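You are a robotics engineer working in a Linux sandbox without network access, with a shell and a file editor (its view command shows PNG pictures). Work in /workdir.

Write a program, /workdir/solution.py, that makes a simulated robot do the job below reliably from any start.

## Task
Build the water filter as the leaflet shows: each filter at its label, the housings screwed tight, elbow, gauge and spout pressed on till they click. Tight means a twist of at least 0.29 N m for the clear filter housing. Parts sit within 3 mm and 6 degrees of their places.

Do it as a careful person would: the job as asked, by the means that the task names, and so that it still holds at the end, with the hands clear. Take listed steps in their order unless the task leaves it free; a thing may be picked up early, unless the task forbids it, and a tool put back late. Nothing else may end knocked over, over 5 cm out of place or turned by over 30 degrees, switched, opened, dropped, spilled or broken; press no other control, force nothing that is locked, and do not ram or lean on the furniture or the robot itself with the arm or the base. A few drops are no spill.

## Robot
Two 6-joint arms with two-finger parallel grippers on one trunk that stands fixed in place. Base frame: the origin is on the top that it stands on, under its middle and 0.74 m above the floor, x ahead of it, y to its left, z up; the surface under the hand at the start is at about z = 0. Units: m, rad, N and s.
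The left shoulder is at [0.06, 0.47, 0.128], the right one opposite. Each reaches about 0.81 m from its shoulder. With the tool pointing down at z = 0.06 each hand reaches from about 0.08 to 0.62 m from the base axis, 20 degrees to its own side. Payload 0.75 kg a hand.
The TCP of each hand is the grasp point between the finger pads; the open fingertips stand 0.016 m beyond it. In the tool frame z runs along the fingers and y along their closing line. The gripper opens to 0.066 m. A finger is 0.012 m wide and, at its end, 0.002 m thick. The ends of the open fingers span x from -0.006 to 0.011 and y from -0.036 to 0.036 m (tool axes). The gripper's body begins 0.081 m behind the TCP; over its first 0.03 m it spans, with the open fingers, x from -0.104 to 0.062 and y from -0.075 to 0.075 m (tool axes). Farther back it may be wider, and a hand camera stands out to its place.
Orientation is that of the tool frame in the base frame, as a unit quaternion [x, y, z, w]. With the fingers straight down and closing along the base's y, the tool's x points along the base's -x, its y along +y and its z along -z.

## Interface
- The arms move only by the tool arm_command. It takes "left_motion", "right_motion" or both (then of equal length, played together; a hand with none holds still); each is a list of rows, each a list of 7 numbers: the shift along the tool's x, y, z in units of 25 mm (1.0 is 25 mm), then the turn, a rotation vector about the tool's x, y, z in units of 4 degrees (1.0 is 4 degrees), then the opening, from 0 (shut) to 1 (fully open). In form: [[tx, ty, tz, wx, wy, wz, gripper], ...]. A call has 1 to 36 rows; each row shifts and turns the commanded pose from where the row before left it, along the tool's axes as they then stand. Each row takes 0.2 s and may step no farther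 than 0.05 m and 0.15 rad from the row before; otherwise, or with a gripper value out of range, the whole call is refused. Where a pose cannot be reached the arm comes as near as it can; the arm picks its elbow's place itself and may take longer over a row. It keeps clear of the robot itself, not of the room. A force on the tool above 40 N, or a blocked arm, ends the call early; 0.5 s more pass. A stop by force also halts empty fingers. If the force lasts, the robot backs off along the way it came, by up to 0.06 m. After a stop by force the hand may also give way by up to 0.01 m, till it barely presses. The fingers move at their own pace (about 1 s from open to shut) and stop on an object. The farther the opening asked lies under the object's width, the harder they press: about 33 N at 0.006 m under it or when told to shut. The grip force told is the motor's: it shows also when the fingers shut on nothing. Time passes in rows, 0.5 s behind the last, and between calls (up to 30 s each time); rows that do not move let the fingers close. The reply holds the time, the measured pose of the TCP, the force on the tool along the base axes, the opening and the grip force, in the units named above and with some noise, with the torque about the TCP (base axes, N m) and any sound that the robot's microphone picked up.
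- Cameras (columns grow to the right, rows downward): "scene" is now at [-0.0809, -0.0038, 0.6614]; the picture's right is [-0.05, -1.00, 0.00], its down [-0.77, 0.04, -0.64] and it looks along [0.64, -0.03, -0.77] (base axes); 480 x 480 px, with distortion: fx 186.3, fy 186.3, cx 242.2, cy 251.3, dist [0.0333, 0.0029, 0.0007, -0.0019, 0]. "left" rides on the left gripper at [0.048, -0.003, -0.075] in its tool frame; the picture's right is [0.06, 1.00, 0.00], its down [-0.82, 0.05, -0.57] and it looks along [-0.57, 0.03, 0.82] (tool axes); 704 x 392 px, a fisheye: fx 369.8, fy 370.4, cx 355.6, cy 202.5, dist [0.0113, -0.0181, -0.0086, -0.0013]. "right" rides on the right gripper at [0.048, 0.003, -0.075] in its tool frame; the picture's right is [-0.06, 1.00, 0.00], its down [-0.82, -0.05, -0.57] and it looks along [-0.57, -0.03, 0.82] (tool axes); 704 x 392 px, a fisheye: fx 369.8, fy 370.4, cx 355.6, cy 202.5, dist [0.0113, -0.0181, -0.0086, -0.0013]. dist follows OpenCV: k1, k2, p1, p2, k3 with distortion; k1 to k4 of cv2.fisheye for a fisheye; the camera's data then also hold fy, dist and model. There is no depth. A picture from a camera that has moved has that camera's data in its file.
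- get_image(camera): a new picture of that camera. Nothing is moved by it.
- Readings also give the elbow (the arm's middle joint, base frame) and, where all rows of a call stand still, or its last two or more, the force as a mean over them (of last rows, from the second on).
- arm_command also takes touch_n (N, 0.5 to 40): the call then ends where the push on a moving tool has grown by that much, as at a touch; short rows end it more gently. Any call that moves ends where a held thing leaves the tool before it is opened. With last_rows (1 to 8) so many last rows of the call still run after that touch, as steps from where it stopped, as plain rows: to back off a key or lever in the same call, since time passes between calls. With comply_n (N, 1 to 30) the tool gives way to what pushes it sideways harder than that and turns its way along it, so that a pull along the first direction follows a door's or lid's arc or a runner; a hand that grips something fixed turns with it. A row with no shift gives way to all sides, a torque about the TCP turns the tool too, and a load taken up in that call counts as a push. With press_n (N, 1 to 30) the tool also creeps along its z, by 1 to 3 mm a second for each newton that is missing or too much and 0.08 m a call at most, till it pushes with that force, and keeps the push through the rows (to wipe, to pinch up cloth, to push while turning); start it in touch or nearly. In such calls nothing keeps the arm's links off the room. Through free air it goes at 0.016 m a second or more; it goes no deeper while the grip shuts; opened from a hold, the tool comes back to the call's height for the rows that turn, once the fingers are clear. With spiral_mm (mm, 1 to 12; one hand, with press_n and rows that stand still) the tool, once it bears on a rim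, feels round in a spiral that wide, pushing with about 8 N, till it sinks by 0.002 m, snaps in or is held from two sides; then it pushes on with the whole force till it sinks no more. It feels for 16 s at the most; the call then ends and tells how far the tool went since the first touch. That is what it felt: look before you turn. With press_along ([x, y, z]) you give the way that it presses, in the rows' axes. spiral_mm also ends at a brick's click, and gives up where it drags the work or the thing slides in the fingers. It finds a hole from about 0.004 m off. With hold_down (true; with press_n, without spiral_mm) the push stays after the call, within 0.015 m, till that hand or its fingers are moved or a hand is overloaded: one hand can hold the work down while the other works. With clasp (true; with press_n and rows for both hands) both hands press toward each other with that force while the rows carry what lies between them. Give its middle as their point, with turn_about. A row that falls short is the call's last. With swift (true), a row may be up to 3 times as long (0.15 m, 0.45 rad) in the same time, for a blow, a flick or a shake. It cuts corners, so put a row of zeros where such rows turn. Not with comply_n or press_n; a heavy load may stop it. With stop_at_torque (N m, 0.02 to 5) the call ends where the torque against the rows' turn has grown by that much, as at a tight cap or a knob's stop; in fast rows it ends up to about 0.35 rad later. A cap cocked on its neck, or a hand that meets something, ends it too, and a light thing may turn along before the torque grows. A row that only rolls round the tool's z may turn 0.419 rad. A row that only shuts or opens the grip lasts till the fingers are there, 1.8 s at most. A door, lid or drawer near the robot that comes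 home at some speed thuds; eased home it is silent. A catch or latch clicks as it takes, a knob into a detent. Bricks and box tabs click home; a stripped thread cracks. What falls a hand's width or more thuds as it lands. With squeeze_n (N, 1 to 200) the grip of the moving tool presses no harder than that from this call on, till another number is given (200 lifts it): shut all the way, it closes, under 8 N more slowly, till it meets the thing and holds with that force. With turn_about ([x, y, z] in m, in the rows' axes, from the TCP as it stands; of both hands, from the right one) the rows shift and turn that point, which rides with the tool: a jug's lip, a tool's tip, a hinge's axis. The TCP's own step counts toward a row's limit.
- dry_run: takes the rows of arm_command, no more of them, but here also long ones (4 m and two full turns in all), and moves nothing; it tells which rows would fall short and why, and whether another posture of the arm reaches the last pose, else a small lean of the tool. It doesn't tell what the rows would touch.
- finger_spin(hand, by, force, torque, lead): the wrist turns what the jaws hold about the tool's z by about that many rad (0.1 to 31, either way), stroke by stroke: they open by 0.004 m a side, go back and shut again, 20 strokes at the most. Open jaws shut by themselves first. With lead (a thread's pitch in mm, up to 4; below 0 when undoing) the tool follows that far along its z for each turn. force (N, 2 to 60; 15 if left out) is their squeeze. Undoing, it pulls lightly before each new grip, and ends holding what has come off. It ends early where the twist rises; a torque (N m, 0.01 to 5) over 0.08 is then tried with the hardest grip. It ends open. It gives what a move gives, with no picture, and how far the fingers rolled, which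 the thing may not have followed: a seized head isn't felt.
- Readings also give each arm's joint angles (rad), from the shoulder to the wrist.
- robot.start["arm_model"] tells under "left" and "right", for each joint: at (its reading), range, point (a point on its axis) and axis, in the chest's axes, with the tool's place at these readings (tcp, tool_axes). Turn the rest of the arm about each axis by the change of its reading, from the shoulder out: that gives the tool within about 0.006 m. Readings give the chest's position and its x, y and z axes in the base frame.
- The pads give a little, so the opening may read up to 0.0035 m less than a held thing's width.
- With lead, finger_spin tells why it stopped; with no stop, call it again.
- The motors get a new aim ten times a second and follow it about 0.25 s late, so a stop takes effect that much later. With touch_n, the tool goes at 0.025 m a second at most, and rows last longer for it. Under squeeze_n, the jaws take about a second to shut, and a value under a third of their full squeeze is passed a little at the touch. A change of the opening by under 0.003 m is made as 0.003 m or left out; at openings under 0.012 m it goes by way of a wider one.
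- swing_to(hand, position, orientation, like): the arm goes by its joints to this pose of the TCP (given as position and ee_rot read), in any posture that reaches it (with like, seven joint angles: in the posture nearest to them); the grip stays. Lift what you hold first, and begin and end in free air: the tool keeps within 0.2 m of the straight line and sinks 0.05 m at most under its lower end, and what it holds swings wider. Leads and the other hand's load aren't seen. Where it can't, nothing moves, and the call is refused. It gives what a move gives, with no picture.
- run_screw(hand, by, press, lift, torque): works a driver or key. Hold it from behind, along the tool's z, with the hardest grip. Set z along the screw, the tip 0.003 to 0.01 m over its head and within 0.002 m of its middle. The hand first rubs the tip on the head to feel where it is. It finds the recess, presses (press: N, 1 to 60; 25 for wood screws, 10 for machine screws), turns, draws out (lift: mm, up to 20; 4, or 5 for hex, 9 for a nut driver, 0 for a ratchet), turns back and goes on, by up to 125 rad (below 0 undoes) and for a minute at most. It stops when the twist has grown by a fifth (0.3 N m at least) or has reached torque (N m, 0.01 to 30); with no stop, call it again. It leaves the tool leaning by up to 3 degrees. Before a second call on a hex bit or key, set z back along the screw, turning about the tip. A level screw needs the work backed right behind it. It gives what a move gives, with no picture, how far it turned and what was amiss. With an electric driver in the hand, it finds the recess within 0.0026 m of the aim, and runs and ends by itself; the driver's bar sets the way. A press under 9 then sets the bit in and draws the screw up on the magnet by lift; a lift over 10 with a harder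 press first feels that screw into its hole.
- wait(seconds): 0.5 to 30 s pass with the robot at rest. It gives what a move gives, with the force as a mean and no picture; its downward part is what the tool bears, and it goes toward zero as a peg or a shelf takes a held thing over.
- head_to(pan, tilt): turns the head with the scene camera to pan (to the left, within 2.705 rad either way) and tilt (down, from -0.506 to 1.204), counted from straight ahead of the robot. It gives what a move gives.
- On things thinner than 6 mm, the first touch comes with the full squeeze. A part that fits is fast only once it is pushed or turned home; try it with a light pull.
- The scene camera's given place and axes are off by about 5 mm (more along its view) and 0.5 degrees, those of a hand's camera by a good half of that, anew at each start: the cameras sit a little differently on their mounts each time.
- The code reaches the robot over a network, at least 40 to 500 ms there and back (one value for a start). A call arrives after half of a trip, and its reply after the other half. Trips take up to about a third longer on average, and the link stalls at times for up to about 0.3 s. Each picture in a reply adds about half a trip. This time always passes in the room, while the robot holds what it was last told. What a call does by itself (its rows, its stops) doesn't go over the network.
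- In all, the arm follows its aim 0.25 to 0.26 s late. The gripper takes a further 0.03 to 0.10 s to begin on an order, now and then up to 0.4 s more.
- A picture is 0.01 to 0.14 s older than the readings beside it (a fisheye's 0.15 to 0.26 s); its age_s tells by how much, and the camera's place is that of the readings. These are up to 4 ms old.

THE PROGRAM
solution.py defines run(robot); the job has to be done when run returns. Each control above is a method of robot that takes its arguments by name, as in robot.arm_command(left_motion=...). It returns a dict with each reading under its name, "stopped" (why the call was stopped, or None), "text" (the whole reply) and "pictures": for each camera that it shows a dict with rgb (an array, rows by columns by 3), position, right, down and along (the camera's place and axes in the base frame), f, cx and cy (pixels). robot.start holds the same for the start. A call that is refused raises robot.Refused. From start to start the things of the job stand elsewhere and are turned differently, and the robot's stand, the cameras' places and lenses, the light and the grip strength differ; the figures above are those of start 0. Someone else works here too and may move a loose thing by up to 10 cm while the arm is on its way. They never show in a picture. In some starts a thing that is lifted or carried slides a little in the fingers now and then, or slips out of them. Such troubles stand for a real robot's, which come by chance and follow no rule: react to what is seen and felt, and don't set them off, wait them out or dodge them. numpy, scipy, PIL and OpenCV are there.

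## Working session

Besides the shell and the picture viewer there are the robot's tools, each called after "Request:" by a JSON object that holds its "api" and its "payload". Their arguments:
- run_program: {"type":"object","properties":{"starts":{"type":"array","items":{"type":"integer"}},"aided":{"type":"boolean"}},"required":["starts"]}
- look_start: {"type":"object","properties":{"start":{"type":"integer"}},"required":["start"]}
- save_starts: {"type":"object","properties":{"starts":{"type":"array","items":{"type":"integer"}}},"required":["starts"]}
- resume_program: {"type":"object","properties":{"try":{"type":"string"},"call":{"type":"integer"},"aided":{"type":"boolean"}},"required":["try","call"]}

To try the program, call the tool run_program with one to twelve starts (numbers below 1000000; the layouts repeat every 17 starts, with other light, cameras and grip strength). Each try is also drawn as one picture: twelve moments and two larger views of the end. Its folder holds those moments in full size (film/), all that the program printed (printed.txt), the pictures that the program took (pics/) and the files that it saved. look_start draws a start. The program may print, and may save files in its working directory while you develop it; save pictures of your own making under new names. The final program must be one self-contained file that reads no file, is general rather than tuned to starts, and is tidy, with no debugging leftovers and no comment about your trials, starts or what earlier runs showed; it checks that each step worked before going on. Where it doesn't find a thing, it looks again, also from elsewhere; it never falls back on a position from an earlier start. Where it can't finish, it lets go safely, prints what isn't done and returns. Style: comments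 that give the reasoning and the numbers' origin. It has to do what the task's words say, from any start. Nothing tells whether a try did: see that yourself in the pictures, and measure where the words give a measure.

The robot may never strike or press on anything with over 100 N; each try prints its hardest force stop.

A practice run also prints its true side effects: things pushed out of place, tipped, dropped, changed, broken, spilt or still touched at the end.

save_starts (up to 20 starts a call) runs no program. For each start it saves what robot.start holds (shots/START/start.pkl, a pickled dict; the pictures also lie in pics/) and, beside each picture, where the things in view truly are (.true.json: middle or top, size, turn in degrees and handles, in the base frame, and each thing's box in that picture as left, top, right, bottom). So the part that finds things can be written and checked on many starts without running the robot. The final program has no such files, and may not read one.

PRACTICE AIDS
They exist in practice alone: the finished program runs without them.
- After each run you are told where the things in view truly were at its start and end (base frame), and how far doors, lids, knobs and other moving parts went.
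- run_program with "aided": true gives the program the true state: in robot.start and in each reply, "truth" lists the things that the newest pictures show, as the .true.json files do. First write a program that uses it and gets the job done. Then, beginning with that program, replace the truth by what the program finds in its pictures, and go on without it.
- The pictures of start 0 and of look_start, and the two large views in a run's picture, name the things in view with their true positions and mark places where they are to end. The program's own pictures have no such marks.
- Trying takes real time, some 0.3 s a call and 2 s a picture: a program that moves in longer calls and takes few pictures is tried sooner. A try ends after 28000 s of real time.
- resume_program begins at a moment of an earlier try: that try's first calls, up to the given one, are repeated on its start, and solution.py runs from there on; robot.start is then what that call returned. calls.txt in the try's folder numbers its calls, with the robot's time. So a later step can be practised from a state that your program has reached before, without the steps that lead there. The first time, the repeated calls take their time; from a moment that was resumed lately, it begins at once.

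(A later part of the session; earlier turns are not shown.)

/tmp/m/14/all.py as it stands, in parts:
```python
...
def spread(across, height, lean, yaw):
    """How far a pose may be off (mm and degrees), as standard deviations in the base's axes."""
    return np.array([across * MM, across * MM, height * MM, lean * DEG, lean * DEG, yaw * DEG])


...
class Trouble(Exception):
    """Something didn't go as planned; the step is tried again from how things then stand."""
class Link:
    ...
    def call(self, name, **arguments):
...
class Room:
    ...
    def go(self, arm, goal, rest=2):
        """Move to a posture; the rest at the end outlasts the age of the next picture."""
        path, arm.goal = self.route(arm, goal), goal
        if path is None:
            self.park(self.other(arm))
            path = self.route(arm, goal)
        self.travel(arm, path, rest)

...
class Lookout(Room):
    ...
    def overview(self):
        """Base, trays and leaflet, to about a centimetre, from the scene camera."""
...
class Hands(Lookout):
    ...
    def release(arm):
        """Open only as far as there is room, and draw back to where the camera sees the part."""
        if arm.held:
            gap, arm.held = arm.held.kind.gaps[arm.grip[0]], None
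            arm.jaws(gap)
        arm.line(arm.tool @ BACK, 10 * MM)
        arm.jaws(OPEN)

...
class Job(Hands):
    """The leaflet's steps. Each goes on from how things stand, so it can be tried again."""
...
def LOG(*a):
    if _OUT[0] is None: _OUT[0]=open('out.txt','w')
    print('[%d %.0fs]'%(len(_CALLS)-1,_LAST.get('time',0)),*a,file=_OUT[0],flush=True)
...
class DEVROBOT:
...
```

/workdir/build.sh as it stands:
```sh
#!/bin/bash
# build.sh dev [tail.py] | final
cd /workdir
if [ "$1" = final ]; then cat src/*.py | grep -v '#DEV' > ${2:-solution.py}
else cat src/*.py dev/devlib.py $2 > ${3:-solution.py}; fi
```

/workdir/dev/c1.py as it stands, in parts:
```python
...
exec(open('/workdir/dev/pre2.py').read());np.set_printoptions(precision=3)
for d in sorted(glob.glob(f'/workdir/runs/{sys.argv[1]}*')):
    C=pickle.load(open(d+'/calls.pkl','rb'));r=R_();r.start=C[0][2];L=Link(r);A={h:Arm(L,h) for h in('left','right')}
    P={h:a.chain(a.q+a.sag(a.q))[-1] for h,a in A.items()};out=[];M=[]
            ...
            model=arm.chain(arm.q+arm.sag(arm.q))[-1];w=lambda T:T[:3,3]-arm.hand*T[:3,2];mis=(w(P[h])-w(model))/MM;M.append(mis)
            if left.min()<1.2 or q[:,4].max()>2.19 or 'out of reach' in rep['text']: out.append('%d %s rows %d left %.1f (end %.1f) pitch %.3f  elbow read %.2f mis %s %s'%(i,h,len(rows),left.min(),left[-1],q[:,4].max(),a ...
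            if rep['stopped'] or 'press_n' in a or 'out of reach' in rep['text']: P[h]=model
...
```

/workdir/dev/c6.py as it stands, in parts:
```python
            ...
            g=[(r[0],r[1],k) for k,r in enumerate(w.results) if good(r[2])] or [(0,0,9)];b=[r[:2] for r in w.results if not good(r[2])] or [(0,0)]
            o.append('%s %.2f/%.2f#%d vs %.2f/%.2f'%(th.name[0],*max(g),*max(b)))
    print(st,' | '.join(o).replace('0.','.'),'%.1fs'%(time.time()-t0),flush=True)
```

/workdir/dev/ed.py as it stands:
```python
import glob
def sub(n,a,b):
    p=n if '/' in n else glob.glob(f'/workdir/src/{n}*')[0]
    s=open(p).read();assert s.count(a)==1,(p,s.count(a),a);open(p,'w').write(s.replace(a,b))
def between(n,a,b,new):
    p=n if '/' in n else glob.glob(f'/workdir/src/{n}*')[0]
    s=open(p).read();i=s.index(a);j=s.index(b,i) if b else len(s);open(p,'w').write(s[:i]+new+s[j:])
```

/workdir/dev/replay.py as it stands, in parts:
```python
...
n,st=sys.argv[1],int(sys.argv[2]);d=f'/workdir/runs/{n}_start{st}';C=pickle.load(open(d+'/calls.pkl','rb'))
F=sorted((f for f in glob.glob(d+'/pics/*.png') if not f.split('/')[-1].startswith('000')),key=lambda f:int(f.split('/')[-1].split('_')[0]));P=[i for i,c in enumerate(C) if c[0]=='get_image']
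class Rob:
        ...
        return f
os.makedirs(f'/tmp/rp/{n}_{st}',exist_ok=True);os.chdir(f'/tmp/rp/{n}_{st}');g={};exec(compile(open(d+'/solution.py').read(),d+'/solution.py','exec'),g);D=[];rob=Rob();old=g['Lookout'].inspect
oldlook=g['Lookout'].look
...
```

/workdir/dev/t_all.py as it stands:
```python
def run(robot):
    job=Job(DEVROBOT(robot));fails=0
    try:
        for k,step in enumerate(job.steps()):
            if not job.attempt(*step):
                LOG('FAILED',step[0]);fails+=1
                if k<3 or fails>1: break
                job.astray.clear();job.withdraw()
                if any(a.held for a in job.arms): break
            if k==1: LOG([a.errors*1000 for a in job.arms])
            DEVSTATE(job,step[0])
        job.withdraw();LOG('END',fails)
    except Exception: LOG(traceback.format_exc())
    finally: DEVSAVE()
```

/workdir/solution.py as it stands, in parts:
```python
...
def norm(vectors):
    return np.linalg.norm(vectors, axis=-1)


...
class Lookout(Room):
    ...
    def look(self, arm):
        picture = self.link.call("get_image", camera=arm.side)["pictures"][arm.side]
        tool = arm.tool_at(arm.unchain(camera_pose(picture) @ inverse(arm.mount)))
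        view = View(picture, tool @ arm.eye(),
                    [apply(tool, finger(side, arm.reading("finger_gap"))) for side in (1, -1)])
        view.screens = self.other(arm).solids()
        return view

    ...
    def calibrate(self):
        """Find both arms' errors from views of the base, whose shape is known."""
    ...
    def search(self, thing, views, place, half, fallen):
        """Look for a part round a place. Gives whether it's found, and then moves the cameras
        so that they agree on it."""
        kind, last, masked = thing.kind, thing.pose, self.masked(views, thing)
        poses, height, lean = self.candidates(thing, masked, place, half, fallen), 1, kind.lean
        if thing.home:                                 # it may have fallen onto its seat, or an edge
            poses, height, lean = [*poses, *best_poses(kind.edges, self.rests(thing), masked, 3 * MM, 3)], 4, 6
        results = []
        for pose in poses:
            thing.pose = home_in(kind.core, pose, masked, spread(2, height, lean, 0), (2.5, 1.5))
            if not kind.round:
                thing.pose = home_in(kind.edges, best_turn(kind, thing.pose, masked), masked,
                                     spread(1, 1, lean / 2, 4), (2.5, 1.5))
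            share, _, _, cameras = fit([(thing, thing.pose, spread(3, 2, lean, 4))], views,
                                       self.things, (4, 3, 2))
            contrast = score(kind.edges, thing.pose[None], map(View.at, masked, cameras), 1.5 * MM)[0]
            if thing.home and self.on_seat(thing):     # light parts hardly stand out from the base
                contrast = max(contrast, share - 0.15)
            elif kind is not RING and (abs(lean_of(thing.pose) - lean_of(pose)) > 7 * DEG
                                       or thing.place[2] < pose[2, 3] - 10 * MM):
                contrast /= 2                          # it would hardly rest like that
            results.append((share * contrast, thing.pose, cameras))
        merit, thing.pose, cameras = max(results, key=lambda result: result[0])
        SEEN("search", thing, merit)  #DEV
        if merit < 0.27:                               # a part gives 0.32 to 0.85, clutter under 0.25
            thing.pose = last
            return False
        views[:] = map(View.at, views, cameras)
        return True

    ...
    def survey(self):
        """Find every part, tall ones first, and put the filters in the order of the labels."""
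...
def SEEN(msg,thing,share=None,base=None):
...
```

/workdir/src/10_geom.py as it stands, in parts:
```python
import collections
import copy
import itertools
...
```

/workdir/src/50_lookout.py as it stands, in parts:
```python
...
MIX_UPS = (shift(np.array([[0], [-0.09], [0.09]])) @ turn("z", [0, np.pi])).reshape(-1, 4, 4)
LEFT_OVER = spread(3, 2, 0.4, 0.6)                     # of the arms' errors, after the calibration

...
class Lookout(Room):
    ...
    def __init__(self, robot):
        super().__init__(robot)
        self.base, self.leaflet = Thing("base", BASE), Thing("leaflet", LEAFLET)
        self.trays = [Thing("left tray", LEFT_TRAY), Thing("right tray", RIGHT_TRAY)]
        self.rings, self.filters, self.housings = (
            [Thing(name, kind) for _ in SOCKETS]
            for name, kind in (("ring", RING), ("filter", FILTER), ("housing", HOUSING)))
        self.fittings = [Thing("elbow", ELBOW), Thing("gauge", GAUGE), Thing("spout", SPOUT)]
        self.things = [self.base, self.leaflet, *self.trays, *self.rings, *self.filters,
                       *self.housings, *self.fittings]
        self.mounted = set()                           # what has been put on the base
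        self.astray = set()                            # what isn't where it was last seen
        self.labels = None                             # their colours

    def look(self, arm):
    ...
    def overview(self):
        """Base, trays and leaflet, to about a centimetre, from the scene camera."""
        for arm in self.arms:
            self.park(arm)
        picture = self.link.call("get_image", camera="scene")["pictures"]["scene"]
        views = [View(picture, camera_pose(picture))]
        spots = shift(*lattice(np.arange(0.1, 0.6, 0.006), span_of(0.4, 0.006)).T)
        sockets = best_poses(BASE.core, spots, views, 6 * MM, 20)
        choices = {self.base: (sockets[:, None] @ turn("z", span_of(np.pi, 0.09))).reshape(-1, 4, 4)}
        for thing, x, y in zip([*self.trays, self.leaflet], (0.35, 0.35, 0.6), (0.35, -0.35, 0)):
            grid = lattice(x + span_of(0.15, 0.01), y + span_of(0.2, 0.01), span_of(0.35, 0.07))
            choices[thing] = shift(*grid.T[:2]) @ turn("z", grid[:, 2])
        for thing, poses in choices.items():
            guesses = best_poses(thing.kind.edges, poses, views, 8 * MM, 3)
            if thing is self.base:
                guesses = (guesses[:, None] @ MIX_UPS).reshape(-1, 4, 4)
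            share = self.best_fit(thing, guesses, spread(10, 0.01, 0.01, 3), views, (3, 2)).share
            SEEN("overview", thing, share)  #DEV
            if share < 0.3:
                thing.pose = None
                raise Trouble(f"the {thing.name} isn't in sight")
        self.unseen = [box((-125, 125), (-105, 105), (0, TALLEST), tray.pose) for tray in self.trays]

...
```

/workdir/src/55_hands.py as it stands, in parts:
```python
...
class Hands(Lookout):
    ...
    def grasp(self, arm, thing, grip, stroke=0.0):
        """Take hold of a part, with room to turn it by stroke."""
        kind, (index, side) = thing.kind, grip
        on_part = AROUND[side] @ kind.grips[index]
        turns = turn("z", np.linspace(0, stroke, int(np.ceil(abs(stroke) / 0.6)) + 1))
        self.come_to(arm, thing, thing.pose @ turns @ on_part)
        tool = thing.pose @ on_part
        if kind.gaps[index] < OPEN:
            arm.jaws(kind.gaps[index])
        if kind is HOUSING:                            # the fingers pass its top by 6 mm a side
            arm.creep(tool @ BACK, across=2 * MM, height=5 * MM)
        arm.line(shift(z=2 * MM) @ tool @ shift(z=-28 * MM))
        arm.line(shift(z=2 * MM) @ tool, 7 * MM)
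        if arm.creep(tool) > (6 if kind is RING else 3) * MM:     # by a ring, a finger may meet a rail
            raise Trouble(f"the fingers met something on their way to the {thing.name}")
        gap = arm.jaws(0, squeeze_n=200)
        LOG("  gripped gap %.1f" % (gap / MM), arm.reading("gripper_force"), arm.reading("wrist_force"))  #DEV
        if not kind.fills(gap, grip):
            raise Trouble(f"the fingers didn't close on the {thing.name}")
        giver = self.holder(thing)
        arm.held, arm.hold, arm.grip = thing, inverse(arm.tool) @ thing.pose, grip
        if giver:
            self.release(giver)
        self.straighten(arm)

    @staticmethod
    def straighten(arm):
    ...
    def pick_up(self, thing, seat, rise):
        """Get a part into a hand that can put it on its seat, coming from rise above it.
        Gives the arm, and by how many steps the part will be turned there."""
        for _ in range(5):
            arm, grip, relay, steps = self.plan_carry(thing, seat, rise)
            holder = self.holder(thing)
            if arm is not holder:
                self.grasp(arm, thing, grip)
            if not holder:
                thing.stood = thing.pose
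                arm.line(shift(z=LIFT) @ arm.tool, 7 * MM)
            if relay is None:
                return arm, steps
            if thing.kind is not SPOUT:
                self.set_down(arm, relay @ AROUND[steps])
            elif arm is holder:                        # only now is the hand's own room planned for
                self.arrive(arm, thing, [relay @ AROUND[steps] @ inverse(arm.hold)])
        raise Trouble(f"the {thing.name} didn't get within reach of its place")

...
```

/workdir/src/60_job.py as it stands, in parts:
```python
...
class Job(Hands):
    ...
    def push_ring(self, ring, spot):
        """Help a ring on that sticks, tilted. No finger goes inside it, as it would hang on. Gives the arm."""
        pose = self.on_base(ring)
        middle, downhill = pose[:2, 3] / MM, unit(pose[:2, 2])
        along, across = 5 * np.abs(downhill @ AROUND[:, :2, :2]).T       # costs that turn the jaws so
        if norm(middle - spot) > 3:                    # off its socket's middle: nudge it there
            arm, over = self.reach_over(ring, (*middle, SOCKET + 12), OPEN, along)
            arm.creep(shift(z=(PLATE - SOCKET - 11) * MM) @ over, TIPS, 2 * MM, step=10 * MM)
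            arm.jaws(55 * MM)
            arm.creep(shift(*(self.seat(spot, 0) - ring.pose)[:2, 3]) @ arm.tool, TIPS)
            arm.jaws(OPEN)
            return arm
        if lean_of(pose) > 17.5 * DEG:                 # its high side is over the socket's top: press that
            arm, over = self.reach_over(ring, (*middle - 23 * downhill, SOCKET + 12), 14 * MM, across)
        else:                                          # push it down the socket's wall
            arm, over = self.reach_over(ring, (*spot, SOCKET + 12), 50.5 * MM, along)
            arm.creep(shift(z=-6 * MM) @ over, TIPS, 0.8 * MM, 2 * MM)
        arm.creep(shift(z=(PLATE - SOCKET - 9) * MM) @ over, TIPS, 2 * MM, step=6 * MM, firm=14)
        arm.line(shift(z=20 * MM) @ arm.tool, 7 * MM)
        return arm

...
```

```bash
cd /workdir && export OMP_NUM_THREADS=1 OPENBLAS_NUM_THREADS=1; python3 - <<'E'
exec(open('dev/ed.py').read())
sub('10',"import collections\n",'''"""Builds the water filter as its leaflet shows: rings, filters, housings, elbow, gauge, spout.

The arms' readings are millimetres and degrees off, while the parts fit within about a millimetre.
So the program first calibrates both arms on the base, whose shape is known. It then measures every
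part against the base by laying its outline over the hand cameras' pictures: before it is gripped,
over its seat, and after it is let go. While one hand works, the other watches from the side.
Whatever goes wrong raises Trouble, and the step is tried again from how things then stand.

Each layer builds on the one before: poses, shapes, vision, Arm, Room, Lookout, Hands, Job.
"""
import collections
''')
sub('50','''LEFT_OVER = spread(''','''GLANCES = [(0.3, 0.9), (-0.3, 0.9), (0, 1.1), (0, 0.7)]    # the head's pan and tilt, for another look
LEFT_OVER = spread(''')
sub('50','''        self.labels = None                             # their colours
''','''        self.labels = None                             # the colours of the base's labels
        self.glances = itertools.cycle(GLANCES)
''')
sub('50','''                thing.pose = None
                raise Trouble(f"the {thing.name} isn't in sight")''','''                thing.pose, (pan, tilt) = None, next(self.glances)
                self.link.call("head_to", pan=pan, tilt=tilt)
                raise Trouble(f"the {thing.name} isn't in sight")''')
sub('55','''            self.release(giver)
''','''            self.release(giver)
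        elif thing not in self.mounted:
            thing.stood = thing.pose
''')
sub('55','''                thing.stood = thing.pose
                arm.line''','''                arm.line''')
E
for k in base "left tray" "right tray" leaflet; do echo $k $(grep -h "overview $k" runs/0[12]*/out.txt | sed "s/.*overview $k //" | cut -c1-4 | sort | head -5); done
for k in ring filter housing elbow gauge spout; do echo $k $(grep -h "^\[[345][0-9] .*search $k" runs/02[0-5]*/out.txt | sed "s/.*search $k //" | cut -c1-4 | sort | head -8); done
cat > /tmp/t2.py <<'E'
def run(robot):
    job=Job(DEVROBOT(robot))
    for pan,tilt in GLANCES:
        job.link.call("head_to",pan=pan,tilt=tilt)
        try: job.overview()
        except Trouble as t: LOG(t)
E
./build.sh dev /tmp/t2.py
```

```text
base 0.85 0.85 0.85 0.85 0.89
left tray 0.76 0.76 0.78 0.78 0.78
right tray 0.71 0.73 0.76 0.76 0.79
leaflet 0.60 0.62 0.64 0.64 0.64
ring 0.77 0.77 0.77 0.77 0.77 0.77 0.77 0.77
filter 0.62 0.63 0.64 0.65 0.65 0.66 0.66 0.66
housing 0.35 0.36 0.36 0.36 0.39 0.40 0.40 0.40
elbow 0.28 0.31 0.33 0.34 0.35 0.35 0.36 0.36
gauge 0.35 0.37 0.38 0.39 0.40 0.40 0.41 0.43
spout 0.30 0.31 0.32 0.32 0.32 0.32 0.32 0.33
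```

Request:
{"api": "run_program", "payload": {"starts": [57], "aided": true}}

```text
start 57: the program ran to its end; ended at 15 s after 10 calls; force stops 0; side effects: none; picture: runs/030_start57/film.png
truly, at the start (base frame, m): filter base middle [0.311, 0.011, 0.034], turned -134.0 degrees; sealing ring middle [0.275, 0.295, 0.014], turned -90.0 degrees; white sediment filter middle [0.367, -0.247, 0.054], turned 152.0 degrees; sealing ring middle [0.365, 0.296, 0.014], turned -90.0 degrees; black carbon filter middle [0.472, -0.267, 0.054], turned -88.0 degrees; sealing ring middle [0.455, 0.297, 0.014], turned -90.0 degrees; orange resin filter middle [0.288, -0.244, 0.054], turned 43.0 degrees; clear filter housing middle [0.275, 0.391, 0.065], turned -90.0 degrees; clear filter housing middle [0.365, 0.392, 0.065], turned -90.0 degrees; clear filter housing middle [0.455, 0.393, 0.065], turned -90.0 degrees; inlet elbow middle [0.29, -0.365, 0.022], turned -88.0 degrees; pressure gauge middle [0.355, -0.364, 0.022], turned -88.0 degrees; swan neck spout middle [0.483, -0.364, 0.098], turned 92.0 degrees; grey tray middle [0.384, -0.318, 0.01], turned -88.0 degrees; grey tray middle [0.365, 0.344, 0.007], turned -90.0 degrees; water filter leaflet middle [0.623, 0.015, 0.133], turned -90.0 degrees
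truly, at the end (base frame, m): filter base middle [0.311, 0.011, 0.034], turned -134.0 degrees; sealing ring middle [0.275, 0.295, 0.014], turned -90.0 degrees; white sediment filter middle [0.367, -0.247, 0.054], turned 152.0 degrees; sealing ring middle [0.365, 0.296, 0.014], turned -90.0 degrees; black carbon filter middle [0.472, -0.267, 0.054], turned -88.0 degrees; sealing ring middle [0.455, 0.297, 0.014], turned -90.0 degrees; orange resin filter middle [0.288, -0.244, 0.054], turned 43.0 degrees; clear filter housing middle [0.275, 0.391, 0.065], turned -90.0 degrees; clear filter housing middle [0.365, 0.392, 0.065], turned -90.0 degrees; clear filter housing middle [0.455, 0.393, 0.065], turned -90.0 degrees; inlet elbow middle [0.29, -0.365, 0.022], turned -88.0 degrees; pressure gauge middle [0.355, -0.364, 0.022], turned -88.0 degrees; swan neck spout middle [0.483, -0.364, 0.098], turned 92.0 degrees; grey tray middle [0.365, 0.344, 0.007], turned -90.0 degrees; grey tray middle [0.384, -0.318, 0.01], turned -88.0 degrees; folded teal t-shirt middle [0.183, 0.771, 0.03], turned -89.0 degrees
```

```bash
cd /workdir && cat runs/030_start57/out.txt | sed 's/  */ /g; s/ at .*ERR/ ERR/' | cut -c1-130
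```

```text
[4 7s] overview base 0.97 ERR [ 8.8 -1. 0. ] -0.2
[4 7s] overview left tray 0.91 ERR [11.9 3. -0.5] 0.3
[4 7s] overview right tray 0.79 ERR [ 8.4 -1.7 0. ] -1.4
[4 7s] overview leaflet 0.78 at [634.4 13.4 -0. ] lean 0.0 yaw -0.0
[6 10s] overview base 0.98 ERR [ 7.4 -3.8 0. ] -0.2
[6 10s] overview left tray 0.85 ERR [ 9.3 -0. -0.5] 0.2
[6 10s] overview right tray 0.84 ERR [ 6.2 -1.9 0. ] 0.4
[6 10s] overview leaflet 0.76 at [632.6 10. 0. ] lean 0.0 yaw -0.1
[8 12s] overview base 0.98 ERR [ 8.2 -2.9 -0. ] -0.1
[8 12s] overview left tray 0.91 ERR [ 8.9 0.4 -0.5] 0.4
[8 12s] overview right tray 0.82 ERR [ 9.2 -4.3 0. ] -2.0
[8 12s] overview leaflet 0.76 at [633.1 11.4 0. ] lean 0.0 yaw -0.0
[10 14s] overview base 0.98 ERR [ 8.1 -2.2 0. ] -0.2
[10 14s] overview left tray 0.89 ERR [ 9.9 2.2 -0.5] 0.3
[10 14s] overview right tray 0.84 ERR [ 6.2 -0.6 0. ] 0.3
[10 14s] overview leaflet 0.74 at [634. 12.1 0. ] lean 0.0 yaw -0.0
```

```bash
cd /workdir && export OMP_NUM_THREADS=1 OPENBLAS_NUM_THREADS=1; cat > dev/s2.py <<'E'
# merit of the part found in the survey, and of the best clutter
import sys,os,pickle,glob,copy,numpy as np
from PIL import Image
d='/workdir/runs/'+sys.argv[1];C=pickle.load(open(d+'/calls.pkl','rb'))
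F=sorted((f for f in glob.glob(d+'/pics/*.png') if not f.split('/')[-1].startswith('000')),key=lambda f:int(f.split('/')[-1].split('_')[0]));P=[i for i,c in enumerate(C) if c[0]=='get_image']
class Rob:
    class Refused(Exception): pass
    start=C[0][2];i=0
    def __getattr__(s,name):
        def f(**a):
            s.i+=1;c=C[s.i];assert c[0]==name,(s.i,name)
            r=copy.deepcopy(c[2])
            if name=='get_image': r['pictures'][a['camera']]['rgb']=np.array(Image.open(F[P.index(s.i)]))[...,:3]
            return r
        return f
os.makedirs('/tmp/rp/y',exist_ok=True);os.chdir('/tmp/rp/y');O=[];g={'O':O};src=open(d+'/solution.py').read()
src=src.replace('        SEEN("search", thing, merit)','        O.append((thing.name,merit,max([r[0] for r in results if norm((r[1]-thing.pose)[:2,3])>0.03]+[0])))\n        SEEN("search", thing, merit)')
exec(src,g);j=g['Job'](Rob());j.overview();j.calibrate();j.survey();print(sys.argv[1],' '.join('%s %.2f/%.2f'%o for o in {o[0]:o for o in O}.values()))
E
ls runs | grep "^02[1-5]" | xargs -P2 -n1 python3 dev/s2.py 2>&1 | cut -c1-130
```

```text
021_start19 filter 0.66/0.09 spout 0.38/0.15 gauge 0.46/0.12 elbow 0.46/0.14 housing 0.45/0.12 ring 0.77/0.08
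021_start15 filter 0.74/0.06 spout 0.37/0.16 gauge 0.47/0.05 elbow 0.52/0.17 housing 0.40/0.13 ring 0.79/0.08
021_start21 filter 0.72/0.09 spout 0.37/0.09 gauge 0.44/0.10 elbow 0.39/0.15 housing 0.46/0.14 ring 0.85/0.10
021_start24 filter 0.70/0.09 spout 0.41/0.09 gauge 0.46/0.10 elbow 0.41/0.16 housing 0.42/0.14 ring 0.82/0.12
021_start25 filter 0.76/0.07 spout 0.36/0.11 gauge 0.48/0.07 elbow 0.48/0.14 housing 0.50/0.10 ring 0.81/0.11
021_start26 filter 0.79/0.08 spout 0.37/0.15 gauge 0.48/0.09 elbow 0.51/0.15 housing 0.41/0.14 ring 0.78/0.14
021_start27 filter 0.75/0.07 spout 0.42/0.17 gauge 0.51/0.09 elbow 0.49/0.14 housing 0.36/0.15 ring 0.82/0.10
021_start29 filter 0.64/0.07 spout 0.33/0.10 gauge 0.35/0.09 elbow 0.43/0.17 housing 0.48/0.12 ring 0.80/0.10
021_start31 filter 0.74/0.09 spout 0.38/0.17 gauge 0.43/0.06 elbow 0.44/0.14 housing 0.44/0.08 ring 0.81/0.14
021_start33 filter 0.69/0.10 spout 0.43/0.13 gauge 0.49/0.15 elbow 0.41/0.17 housing 0.46/0.11 ring 0.81/0.10
022_start21 filter 0.74/0.08 spout 0.38/0.18 gauge 0.41/0.12 elbow 0.41/0.14 housing 0.45/0.11 ring 0.84/0.10
022_start17 filter 0.67/0.07 spout 0.32/0.11 gauge 0.47/0.09 elbow 0.46/0.21 housing 0.47/0.08 ring 0.77/0.11
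022_start24 filter 0.72/0.07 spout 0.40/0.09 gauge 0.47/0.12 elbow 0.45/0.16 housing 0.44/0.12 ring 0.83/0.12
022_start25 filter 0.78/0.08 spout 0.37/0.10 gauge 0.48/0.06 elbow 0.50/0.13 housing 0.50/0.10 ring 0.81/0.11
022_start27 filter 0.74/0.07 spout 0.42/0.20 gauge 0.51/0.07 elbow 0.51/0.13 housing 0.35/0.13 ring 0.80/0.10
022_start26 filter 0.79/0.08 spout 0.36/0.14 gauge 0.45/0.12 elbow 0.43/0.15 housing 0.39/0.14 ring 0.78/0.10
022_start29 filter 0.66/0.12 spout 0.34/0.10 gauge 0.38/0.08 elbow 0.39/0.16 housing 0.50/0.09 ring 0.80/0.09
022_start33 filter 0.70/0.09 spout 0.41/0.09 gauge 0.48/0.12 elbow 0.43/0.14 housing 0.45/0.11 ring 0.83/0.09
023_start34 filter 0.70/0.12 spout 0.32/0.10 gauge 0.43/0.08 elbow 0.45/0.18 housing 0.47/0.12 ring 0.77/0.14
023_start38 filter 0.72/0.09 spout 0.37/0.14 gauge 0.45/0.07 elbow 0.42/0.14 housing 0.41/0.13 ring 0.78/0.13
023_start42 filter 0.80/0.09 spout 0.31/0.13 gauge 0.53/0.08 elbow 0.44/0.17 housing 0.52/0.11 ring 0.83/0.10
023_start43 filter 0.83/0.08 spout 0.37/0.15 gauge 0.47/0.08 elbow 0.51/0.17 housing 0.43/0.08 ring 0.81/0.12
023_start44 filter 0.76/0.07 spout 0.36/0.13 gauge 0.51/0.06 elbow 0.49/0.13 housing 0.36/0.18 ring 0.82/0.11
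023_start49 filter 0.70/0.09 spout 0.43/0.17 gauge 0.53/0.06 elbow 0.50/0.15 housing 0.42/0.18 ring 0.81/0.12
024_start35 filter 0.62/0.16 spout 0.35/0.18 gauge 0.44/0.13 elbow 0.38/0.14 housing 0.40/0.09 ring 0.83/0.12
024_start37 filter 0.72/0.11 spout 0.41/0.11 gauge 0.49/0.08 elbow 0.43/0.15 housing 0.41/0.14 ring 0.81/0.11
025_start52 filter 0.70/0.14 spout 0.30/0.20 gauge 0.40/0.10 elbow 0.38/0.13 housing 0.41/0.10 ring 0.77/0.10
025_start53 filter 0.65/0.11 spout 0.32/0.13 gauge 0.44/0.08 elbow 0.38/0.24 housing 0.41/0.13 ring 0.80/0.10
025_start54 filter 0.72/0.12 spout 0.37/0.11 gauge 0.44/0.10 elbow 0.43/0.15 housing 0.42/0.10 ring 0.80/0.10
025_start56 filter 0.63/0.10 spout 0.37/0.13 gauge 0.39/0.06 elbow 0.41/0.14 housing 0.46/0.11 ring 0.81/0.12
025_start57 filter 0.65/0.08 spout 0.32/0.15 gauge 0.44/0.07 elbow 0.53/0.12 housing 0.44/0.12 ring 0.79/0.09
025_start58 filter 0.72/0.19 spout 0.41/0.11 gauge 0.50/0.07 elbow 0.39/0.15 housing 0.46/0.15 ring 0.83/0.12
```

```bash
cd /workdir && python3 - <<'E'
exec(open('dev/ed.py').read())
sub('50',"if merit < 0.27:                               # a part gives 0.32 to 0.85, clutter under 0.25","if merit < 0.25:                               # a part gives 0.3 or more, clutter about 0.15")
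E
./build.sh dev dev/t_all.py; python3 -m py_compile solution.py
```

```text
(no output)
```

Request:
{"api": "run_program", "payload": {"starts": [62,63,64,65,67,74], "aided": true}}

```text
start 62: the program ran to its end; ended at 1204 s after 695 calls; force stops 0; side effects: none; picture: runs/031_start62/film.png
truly, at the start (base frame, m): filter base middle [0.272, 0.016, 0.034], turned -61.0 degrees; sealing ring middle [0.288, 0.307, 0.014], turned -90.0 degrees; white sediment filter middle [0.367, -0.265, 0.054], turned -90.0 degrees; sealing ring middle [0.378, 0.307, 0.014], turned -90.0 degrees; black carbon filter middle [0.457, -0.266, 0.054], turned -90.0 degrees; sealing ring middle [0.468, 0.307, 0.014], turned -90.0 degrees; orange resin filter middle [0.277, -0.265, 0.054], turned -90.0 degrees; clear filter housing middle [0.288, 0.403, 0.065], turned -90.0 degrees; clear filter housing middle [0.378, 0.403, 0.065], turned -90.0 degrees; clear filter housing middle [0.468, 0.403, 0.065], turned -90.0 degrees; inlet elbow middle [0.272, -0.357, 0.022], turned -90.0 degrees; pressure gauge middle [0.337, -0.358, 0.022], turned -90.0 degrees; swan neck spout middle [0.464, -0.364, 0.098], turned 90.0 degrees; grey tray middle [0.367, -0.313, 0.01], turned -90.0 degrees; grey tray middle [0.378, 0.355, 0.007], turned -90.0 degrees; water filter leaflet middle [0.623, 0.015, 0.133], turned -90.0 degrees
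truly, at the end (base frame, m): filter base middle [0.272, 0.016, 0.034], turned -61.0 degrees; sealing ring middle [0.282, 0.022, 0.036], turned -149.0 degrees; white sediment filter middle [0.239, 0.1, 0.102], turned -99.0 degrees; sealing ring middle [0.239, 0.1, 0.036], turned 135.0 degrees; black carbon filter middle [0.283, 0.022, 0.102], turned -62.0 degrees; sealing ring middle [0.326, -0.057, 0.036], turned -149.0 degrees; orange resin filter middle [0.326, -0.057, 0.102], turned -47.0 degrees; clear filter housing middle [0.239, 0.101, 0.099], turned -112.0 degrees; clear filter housing middle [0.283, 0.022, 0.099], turned -126.0 degrees; clear filter housing middle [0.326, -0.057, 0.099], turned 130.0 degrees; inlet elbow middle [0.212, 0.187, 0.052], turned -60.0 degrees; pressure gauge middle [0.173, 0.156, 0.052], turned -61.0 degrees; swan neck spout middle [0.336, -0.14, 0.129], turned -65.0 degrees; grey tray middle [0.378, 0.355, 0.007], turned -90.0 degrees; grey tray middle [0.366, -0.313, 0.01], turned -91.0 degrees; folded teal t-shirt middle [0.183, 0.771, 0.03], turned -89.0 degrees

start 63: the program ran to its end; ended at 1088 s after 753 calls; force stops 0; side effects: none; picture: runs/031_start63/film.png
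truly, at the start (base frame, m): filter base middle [0.288, 0.008, 0.034], turned 157.0 degrees; sealing ring middle [0.245, 0.257, 0.014], turned -101.0 degrees; white sediment filter middle [0.396, -0.34, 0.054], turned 142.0 degrees; sealing ring middle [0.333, 0.24, 0.014], turned -101.0 degrees; black carbon filter middle [0.472, -0.326, 0.054], turned -91.0 degrees; sealing ring middle [0.422, 0.224, 0.014], turned -101.0 degrees; orange resin filter middle [0.319, -0.319, 0.054], turned -27.0 degrees; clear filter housing middle [0.263, 0.352, 0.065], turned -101.0 degrees; clear filter housing middle [0.351, 0.335, 0.065], turned -101.0 degrees; clear filter housing middle [0.44, 0.318, 0.065], turned -101.0 degrees; inlet elbow middle [0.285, -0.415, 0.022], turned -91.0 degrees; pressure gauge middle [0.35, -0.417, 0.022], turned -91.0 degrees; swan neck spout middle [0.477, -0.424, 0.098], turned 89.0 degrees; grey tray middle [0.381, -0.372, 0.01], turned -91.0 degrees; grey tray middle [0.342, 0.288, 0.007], turned -101.0 degrees; water filter leaflet middle [0.626, -0.011, 0.133], turned -89.0 degrees
truly, at the end (base frame, m): filter base middle [0.288, 0.008, 0.034], turned 157.0 degrees; sealing ring middle [0.282, -0.003, 0.036], turned -15.0 degrees; white sediment filter middle [0.366, -0.038, 0.102], turned -165.0 degrees; sealing ring middle [0.366, -0.038, 0.036], turned 115.0 degrees; black carbon filter middle [0.283, -0.003, 0.102], turned -8.0 degrees; sealing ring middle [0.199, 0.032, 0.036], turned -139.0 degrees; orange resin filter middle [0.2, 0.032, 0.102], turned 70.0 degrees; clear filter housing middle [0.366, -0.038, 0.099], turned -85.0 degrees; clear filter housing middle [0.283, -0.003, 0.099], turned -145.0 degrees; clear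 filter housing middle [0.2, 0.032, 0.099], turned 125.0 degrees; inlet elbow middle [0.44, -0.089, 0.052], turned 157.0 degrees; pressure gauge middle [0.452, -0.04, 0.052], turned 158.0 degrees; swan neck spout middle [0.14, 0.092, 0.129], turned 155.0 degrees; grey tray middle [0.379, -0.372, 0.01], turned -91.0 degrees; grey tray middle [0.343, 0.29, 0.007], turned -101.0 degrees; folded teal t-shirt middle [0.184, 0.721, 0.03], turned -89.0 degrees

start 64: the program ran to its end; ended at 1080 s after 786 calls; force stops 0; side effects: none; picture: runs/031_start64/film.png
truly, at the start (base frame, m): filter base middle [0.344, 0.023, 0.034], turned -90.0 degrees; sealing ring middle [0.238, 0.305, 0.014], turned -87.0 degrees; white sediment filter middle [0.351, -0.282, 0.054], turned -62.0 degrees; sealing ring middle [0.328, 0.31, 0.014], turned -87.0 degrees; black carbon filter middle [0.409, -0.285, 0.054], turned -96.0 degrees; sealing ring middle [0.418, 0.314, 0.014], turned -87.0 degrees; orange resin filter middle [0.23, -0.267, 0.054], turned -96.0 degrees; clear filter housing middle [0.234, 0.401, 0.065], turned -87.0 degrees; clear filter housing middle [0.324, 0.406, 0.065], turned -87.0 degrees; clear filter housing middle [0.414, 0.41, 0.065], turned -87.0 degrees; inlet elbow middle [0.215, -0.358, 0.022], turned -96.0 degrees; pressure gauge middle [0.28, -0.366, 0.022], turned -96.0 degrees; swan neck spout middle [0.406, -0.384, 0.098], turned 84.0 degrees; grey tray middle [0.314, -0.324, 0.01], turned -96.0 degrees; grey tray middle [0.326, 0.358, 0.007], turned -87.0 degrees; water filter leaflet middle [0.583, 0.009, 0.133], turned -90.0 degrees
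truly, at the end (base frame, m): filter base middle [0.343, 0.023, 0.034], turned -90.0 degrees; sealing ring middle [0.355, 0.114, 0.036], turned -119.0 degrees; white sediment filter middle [0.355, 0.113, 0.102], turned 27.0 degrees; sealing ring middle [0.355, 0.024, 0.036], turned -76.0 degrees; black carbon filter middle [0.355, 0.023, 0.102], turned -36.0 degrees; sealing ring middle [0.355, -0.066, 0.036], turned 164.0 degrees; orange resin filter middle [0.355, -0.066, 0.102], turned -82.0 degrees; clear filter housing middle [0.354, -0.067, 0.099], turned 131.0 degrees; clear filter housing middle [0.355, 0.113, 0.099], turned -132.0 degrees; clear filter housing middle [0.355, 0.023, 0.099], turned -140.0 degrees; inlet elbow middle [0.374, 0.201, 0.052], turned -91.0 degrees; pressure gauge middle [0.324, 0.194, 0.052], turned -90.0 degrees; swan neck spout middle [0.322, -0.146, 0.129], turned -91.0 degrees; grey tray middle [0.326, 0.358, 0.007], turned -87.0 degrees; grey tray middle [0.315, -0.324, 0.01], turned -96.0 degrees; folded teal t-shirt middle [0.134, 0.771, 0.03], turned -89.0 degrees
housing 1: the left arm stopped in row 5 (left hand): the held thing left the tool; the commanded pose is now the measured one

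start 65: the program ran to its end; ended at 1153 s after 747 calls; force stops 0; side effects: none; picture: runs/031_start65/film.png
truly, at the start (base frame, m): filter base middle [0.349, 0.025, 0.034], turned -92.0 degrees; sealing ring middle [0.288, 0.307, 0.014], turned -90.0 degrees; white sediment filter middle [0.379, -0.301, 0.054], turned -90.0 degrees; sealing ring middle [0.378, 0.307, 0.014], turned -90.0 degrees; black carbon filter middle [0.447, -0.276, 0.054], turned -86.0 degrees; sealing ring middle [0.468, 0.307, 0.014], turned -90.0 degrees; orange resin filter middle [0.274, -0.271, 0.054], turned 148.0 degrees; clear filter housing middle [0.288, 0.403, 0.065], turned -90.0 degrees; clear filter housing middle [0.378, 0.403, 0.065], turned -90.0 degrees; clear filter housing middle [0.468, 0.403, 0.065], turned -90.0 degrees; inlet elbow middle [0.269, -0.382, 0.022], turned -86.0 degrees; pressure gauge middle [0.334, -0.378, 0.022], turned -86.0 degrees; swan neck spout middle [0.461, -0.373, 0.098], turned 94.0 degrees; grey tray middle [0.361, -0.331, 0.01], turned -86.0 degrees; grey tray middle [0.378, 0.355, 0.007], turned -90.0 degrees; water filter leaflet middle [0.603, 0.012, 0.133], turned -89.0 degrees
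truly, at the end (base frame, m): filter base middle [0.349, 0.025, 0.034], turned -92.0 degrees; sealing ring middle [0.364, 0.115, 0.036], turned -31.0 degrees; white sediment filter middle [0.364, 0.115, 0.102], turned 43.0 degrees; sealing ring middle [0.361, 0.024, 0.036], turned -132.0 degrees; black carbon filter middle [0.361, 0.025, 0.102], turned -74.0 degrees; sealing ring middle [0.358, -0.066, 0.036], turned -16.0 degrees; orange resin filter middle [0.358, -0.065, 0.102], turned 161.0 degrees; clear filter housing middle [0.358, -0.065, 0.099], turned 66.0 degrees; clear filter housing middle [0.364, 0.115, 0.099], turned -174.0 degrees; clear filter housing middle [0.361, 0.025, 0.099], turned -175.0 degrees; inlet elbow middle [0.385, 0.202, 0.052], turned -91.0 degrees; pressure gauge middle [0.335, 0.196, 0.052], turned -92.0 degrees; swan neck spout middle [0.323, -0.143, 0.129], turned -94.0 degrees; grey tray middle [0.378, 0.356, 0.007], turned -90.0 degrees; grey tray middle [0.361, -0.331, 0.01], turned -86.0 degrees; folded teal t-shirt middle [0.183, 0.771, 0.03], turned -89.0 degrees
elbow: the elbow isn't where it should be

start 67: the program ran to its end; ended at 1215 s after 851 calls; force stops 0; side effects: none; picture: runs/031_start67/film.png
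truly, at the start (base frame, m): filter base middle [0.287, 0.018, 0.034], turned -28.0 degrees; sealing ring middle [0.254, 0.301, 0.014], turned -95.0 degrees; white sediment filter middle [0.339, -0.311, 0.054], turned -7.0 degrees; sealing ring middle [0.343, 0.292, 0.014], turned -95.0 degrees; black carbon filter middle [0.463, -0.277, 0.054], turned -85.0 degrees; sealing ring middle [0.433, 0.284, 0.014], turned -95.0 degrees; orange resin filter middle [0.292, -0.192, 0.05], turned -137.0 degrees; clear filter housing middle [0.263, 0.396, 0.065], turned -95.0 degrees; clear filter housing middle [0.352, 0.388, 0.065], turned -95.0 degrees; clear filter housing middle [0.442, 0.379, 0.065], turned -95.0 degrees; inlet elbow middle [0.286, -0.385, 0.022], turned -85.0 degrees; pressure gauge middle [0.351, -0.38, 0.022], turned -85.0 degrees; swan neck spout middle [0.479, -0.374, 0.098], turned 95.0 degrees; grey tray middle [0.377, -0.333, 0.01], turned -85.0 degrees; grey tray middle [0.348, 0.34, 0.007], turned -95.0 degrees; water filter leaflet middle [0.618, 0.021, 0.133], turned -89.0 degrees
truly, at the end (base frame, m): filter base middle [0.285, 0.021, 0.034], turned -28.0 degrees; sealing ring middle [0.291, 0.031, 0.036], turned -152.0 degrees; white sediment filter middle [0.212, 0.074, 0.102], turned -51.0 degrees; sealing ring middle [0.211, 0.075, 0.036], turned -126.0 degrees; black carbon filter middle [0.291, 0.031, 0.102], turned -39.0 degrees; sealing ring middle [0.369, -0.011, 0.036], turned -141.0 degrees; orange resin filter middle [0.37, -0.011, 0.102], turned -89.0 degrees; clear filter housing middle [0.291, 0.031, 0.099], turned -124.0 degrees; clear filter housing middle [0.211, 0.074, 0.099], turned -100.0 degrees; clear filter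 housing middle [0.37, -0.011, 0.099], turned -173.0 degrees; inlet elbow middle [0.142, 0.132, 0.052], turned -28.0 degrees; pressure gauge middle [0.126, 0.084, 0.052], turned -28.0 degrees; swan neck spout middle [0.427, -0.079, 0.129], turned -24.0 degrees; grey tray middle [0.348, 0.34, 0.007], turned -95.0 degrees; grey tray middle [0.376, -0.333, 0.01], turned -85.0 degrees; folded teal t-shirt middle [0.184, 0.771, 0.03], turned -89.0 degrees

start 74: the program ran to its end; ended at 1397 s after 824 calls; force stops 2, the hardest at 51 N; side effects: none; picture: runs/031_start74/film.png
truly, at the start (base frame, m): filter base middle [0.311, 0.011, 0.034], turned -134.0 degrees; sealing ring middle [0.275, 0.295, 0.014], turned -90.0 degrees; white sediment filter middle [0.367, -0.247, 0.054], turned 152.0 degrees; sealing ring middle [0.365, 0.296, 0.014], turned -90.0 degrees; black carbon filter middle [0.472, -0.267, 0.054], turned -88.0 degrees; sealing ring middle [0.455, 0.297, 0.014], turned -90.0 degrees; orange resin filter middle [0.288, -0.244, 0.054], turned 43.0 degrees; clear filter housing middle [0.275, 0.391, 0.065], turned -90.0 degrees; clear filter housing middle [0.365, 0.392, 0.065], turned -90.0 degrees; clear filter housing middle [0.455, 0.393, 0.065], turned -90.0 degrees; inlet elbow middle [0.29, -0.365, 0.022], turned -88.0 degrees; pressure gauge middle [0.355, -0.364, 0.022], turned -88.0 degrees; swan neck spout middle [0.483, -0.364, 0.098], turned 92.0 degrees; grey tray middle [0.365, 0.344, 0.007], turned -90.0 degrees; grey tray middle [0.384, -0.318, 0.01], turned -88.0 degrees; water filter leaflet middle [0.623, 0.015, 0.133], turned -90.0 degrees
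truly, at the end (base frame, m): filter base middle [0.311, 0.011, 0.034], turned -134.0 degrees; sealing ring middle [0.32, 0.003, 0.036], turned 158.0 degrees; white sediment filter middle [0.383, 0.067, 0.102], turned -42.0 degrees; sealing ring middle [0.383, 0.068, 0.036], turned 175.0 degrees; black carbon filter middle [0.32, 0.002, 0.102], turned -27.0 degrees; sealing ring middle [0.257, -0.062, 0.036], turned 159.0 degrees; orange resin filter middle [0.258, -0.062, 0.102], turned 60.0 degrees; clear filter housing middle [0.257, -0.062, 0.099], turned 25.0 degrees; clear filter housing middle [0.382, 0.067, 0.099], turned -140.0 degrees; clear filter housing middle [0.32, 0.002, 0.099], turned -125.0 degrees; inlet elbow middle [0.456, 0.118, 0.052], turned -134.0 degrees; pressure gauge middle [0.351, -0.363, 0.022], turned -91.0 degrees; swan neck spout middle [0.179, -0.097, 0.129], turned -134.0 degrees; grey tray middle [0.365, 0.344, 0.007], turned -90.0 degrees; grey tray middle [0.383, -0.318, 0.01], turned -88.0 degrees; folded teal t-shirt middle [0.183, 0.771, 0.03], turned -89.0 degrees
gauge: the right arm stopped in row 4 (right hand): the held thing left the tool; the commanded pose is now the measured one
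gauge: the gauge isn't where it should be
gauge: the gauge wasn't found
gauge: the gauge isn't where it should be
gauge: the gauge wasn't found
gauge: the gauge isn't where it should be
gauge: the gauge wasn't found
gauge: the fingers didn't close on the gauge
gauge: the fingers didn't close on the gauge
gauge: the gauge isn't where it should be
spout: the right arm stopped in row 21 (right hand): the force on the tool passed its limit at 51 N (the readings are from after the stop); the commanded pose is now the measured one
spout: the right arm stopped in row 4 (right hand): the force on the tool passed its limit at 47 N (the readings are from after the stop); the commanded pose is now the measured one
spout: the left arm fell short
```

```bash
cd /workdir; export OMP_NUM_THREADS=1 OPENBLAS_NUM_THREADS=1; sed -i 's/left.min()<1.2/left.min()<3/' dev/c1.py; python3 dev/c1.py 031 | grep .
```

```text
/workdir/runs/031_start62 0 [-0.5 -1.3 -1.9]
/workdir/runs/031_start63 0 [0.1 0.3 0.1]
/workdir/runs/031_start64 0 [ 0.2  0.8 -2.4]
/workdir/runs/031_start65 1 [ 0.1 -0.1 -0. ]
487 left rows 14 left 2.1 (end 3.6) pitch 1.812  elbow read 0.28 mis [ 0. -4. -4.] 
/workdir/runs/031_start67 0 [-0.7  0.3 -0.9]
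/workdir/runs/031_start74 1 [-0.7 -0.4  0.8]
787 left rows 28 left 9.1 (end 26.7) pitch 2.128  elbow read 0.32 mis [ -67.  -65. -156.] OUT
```

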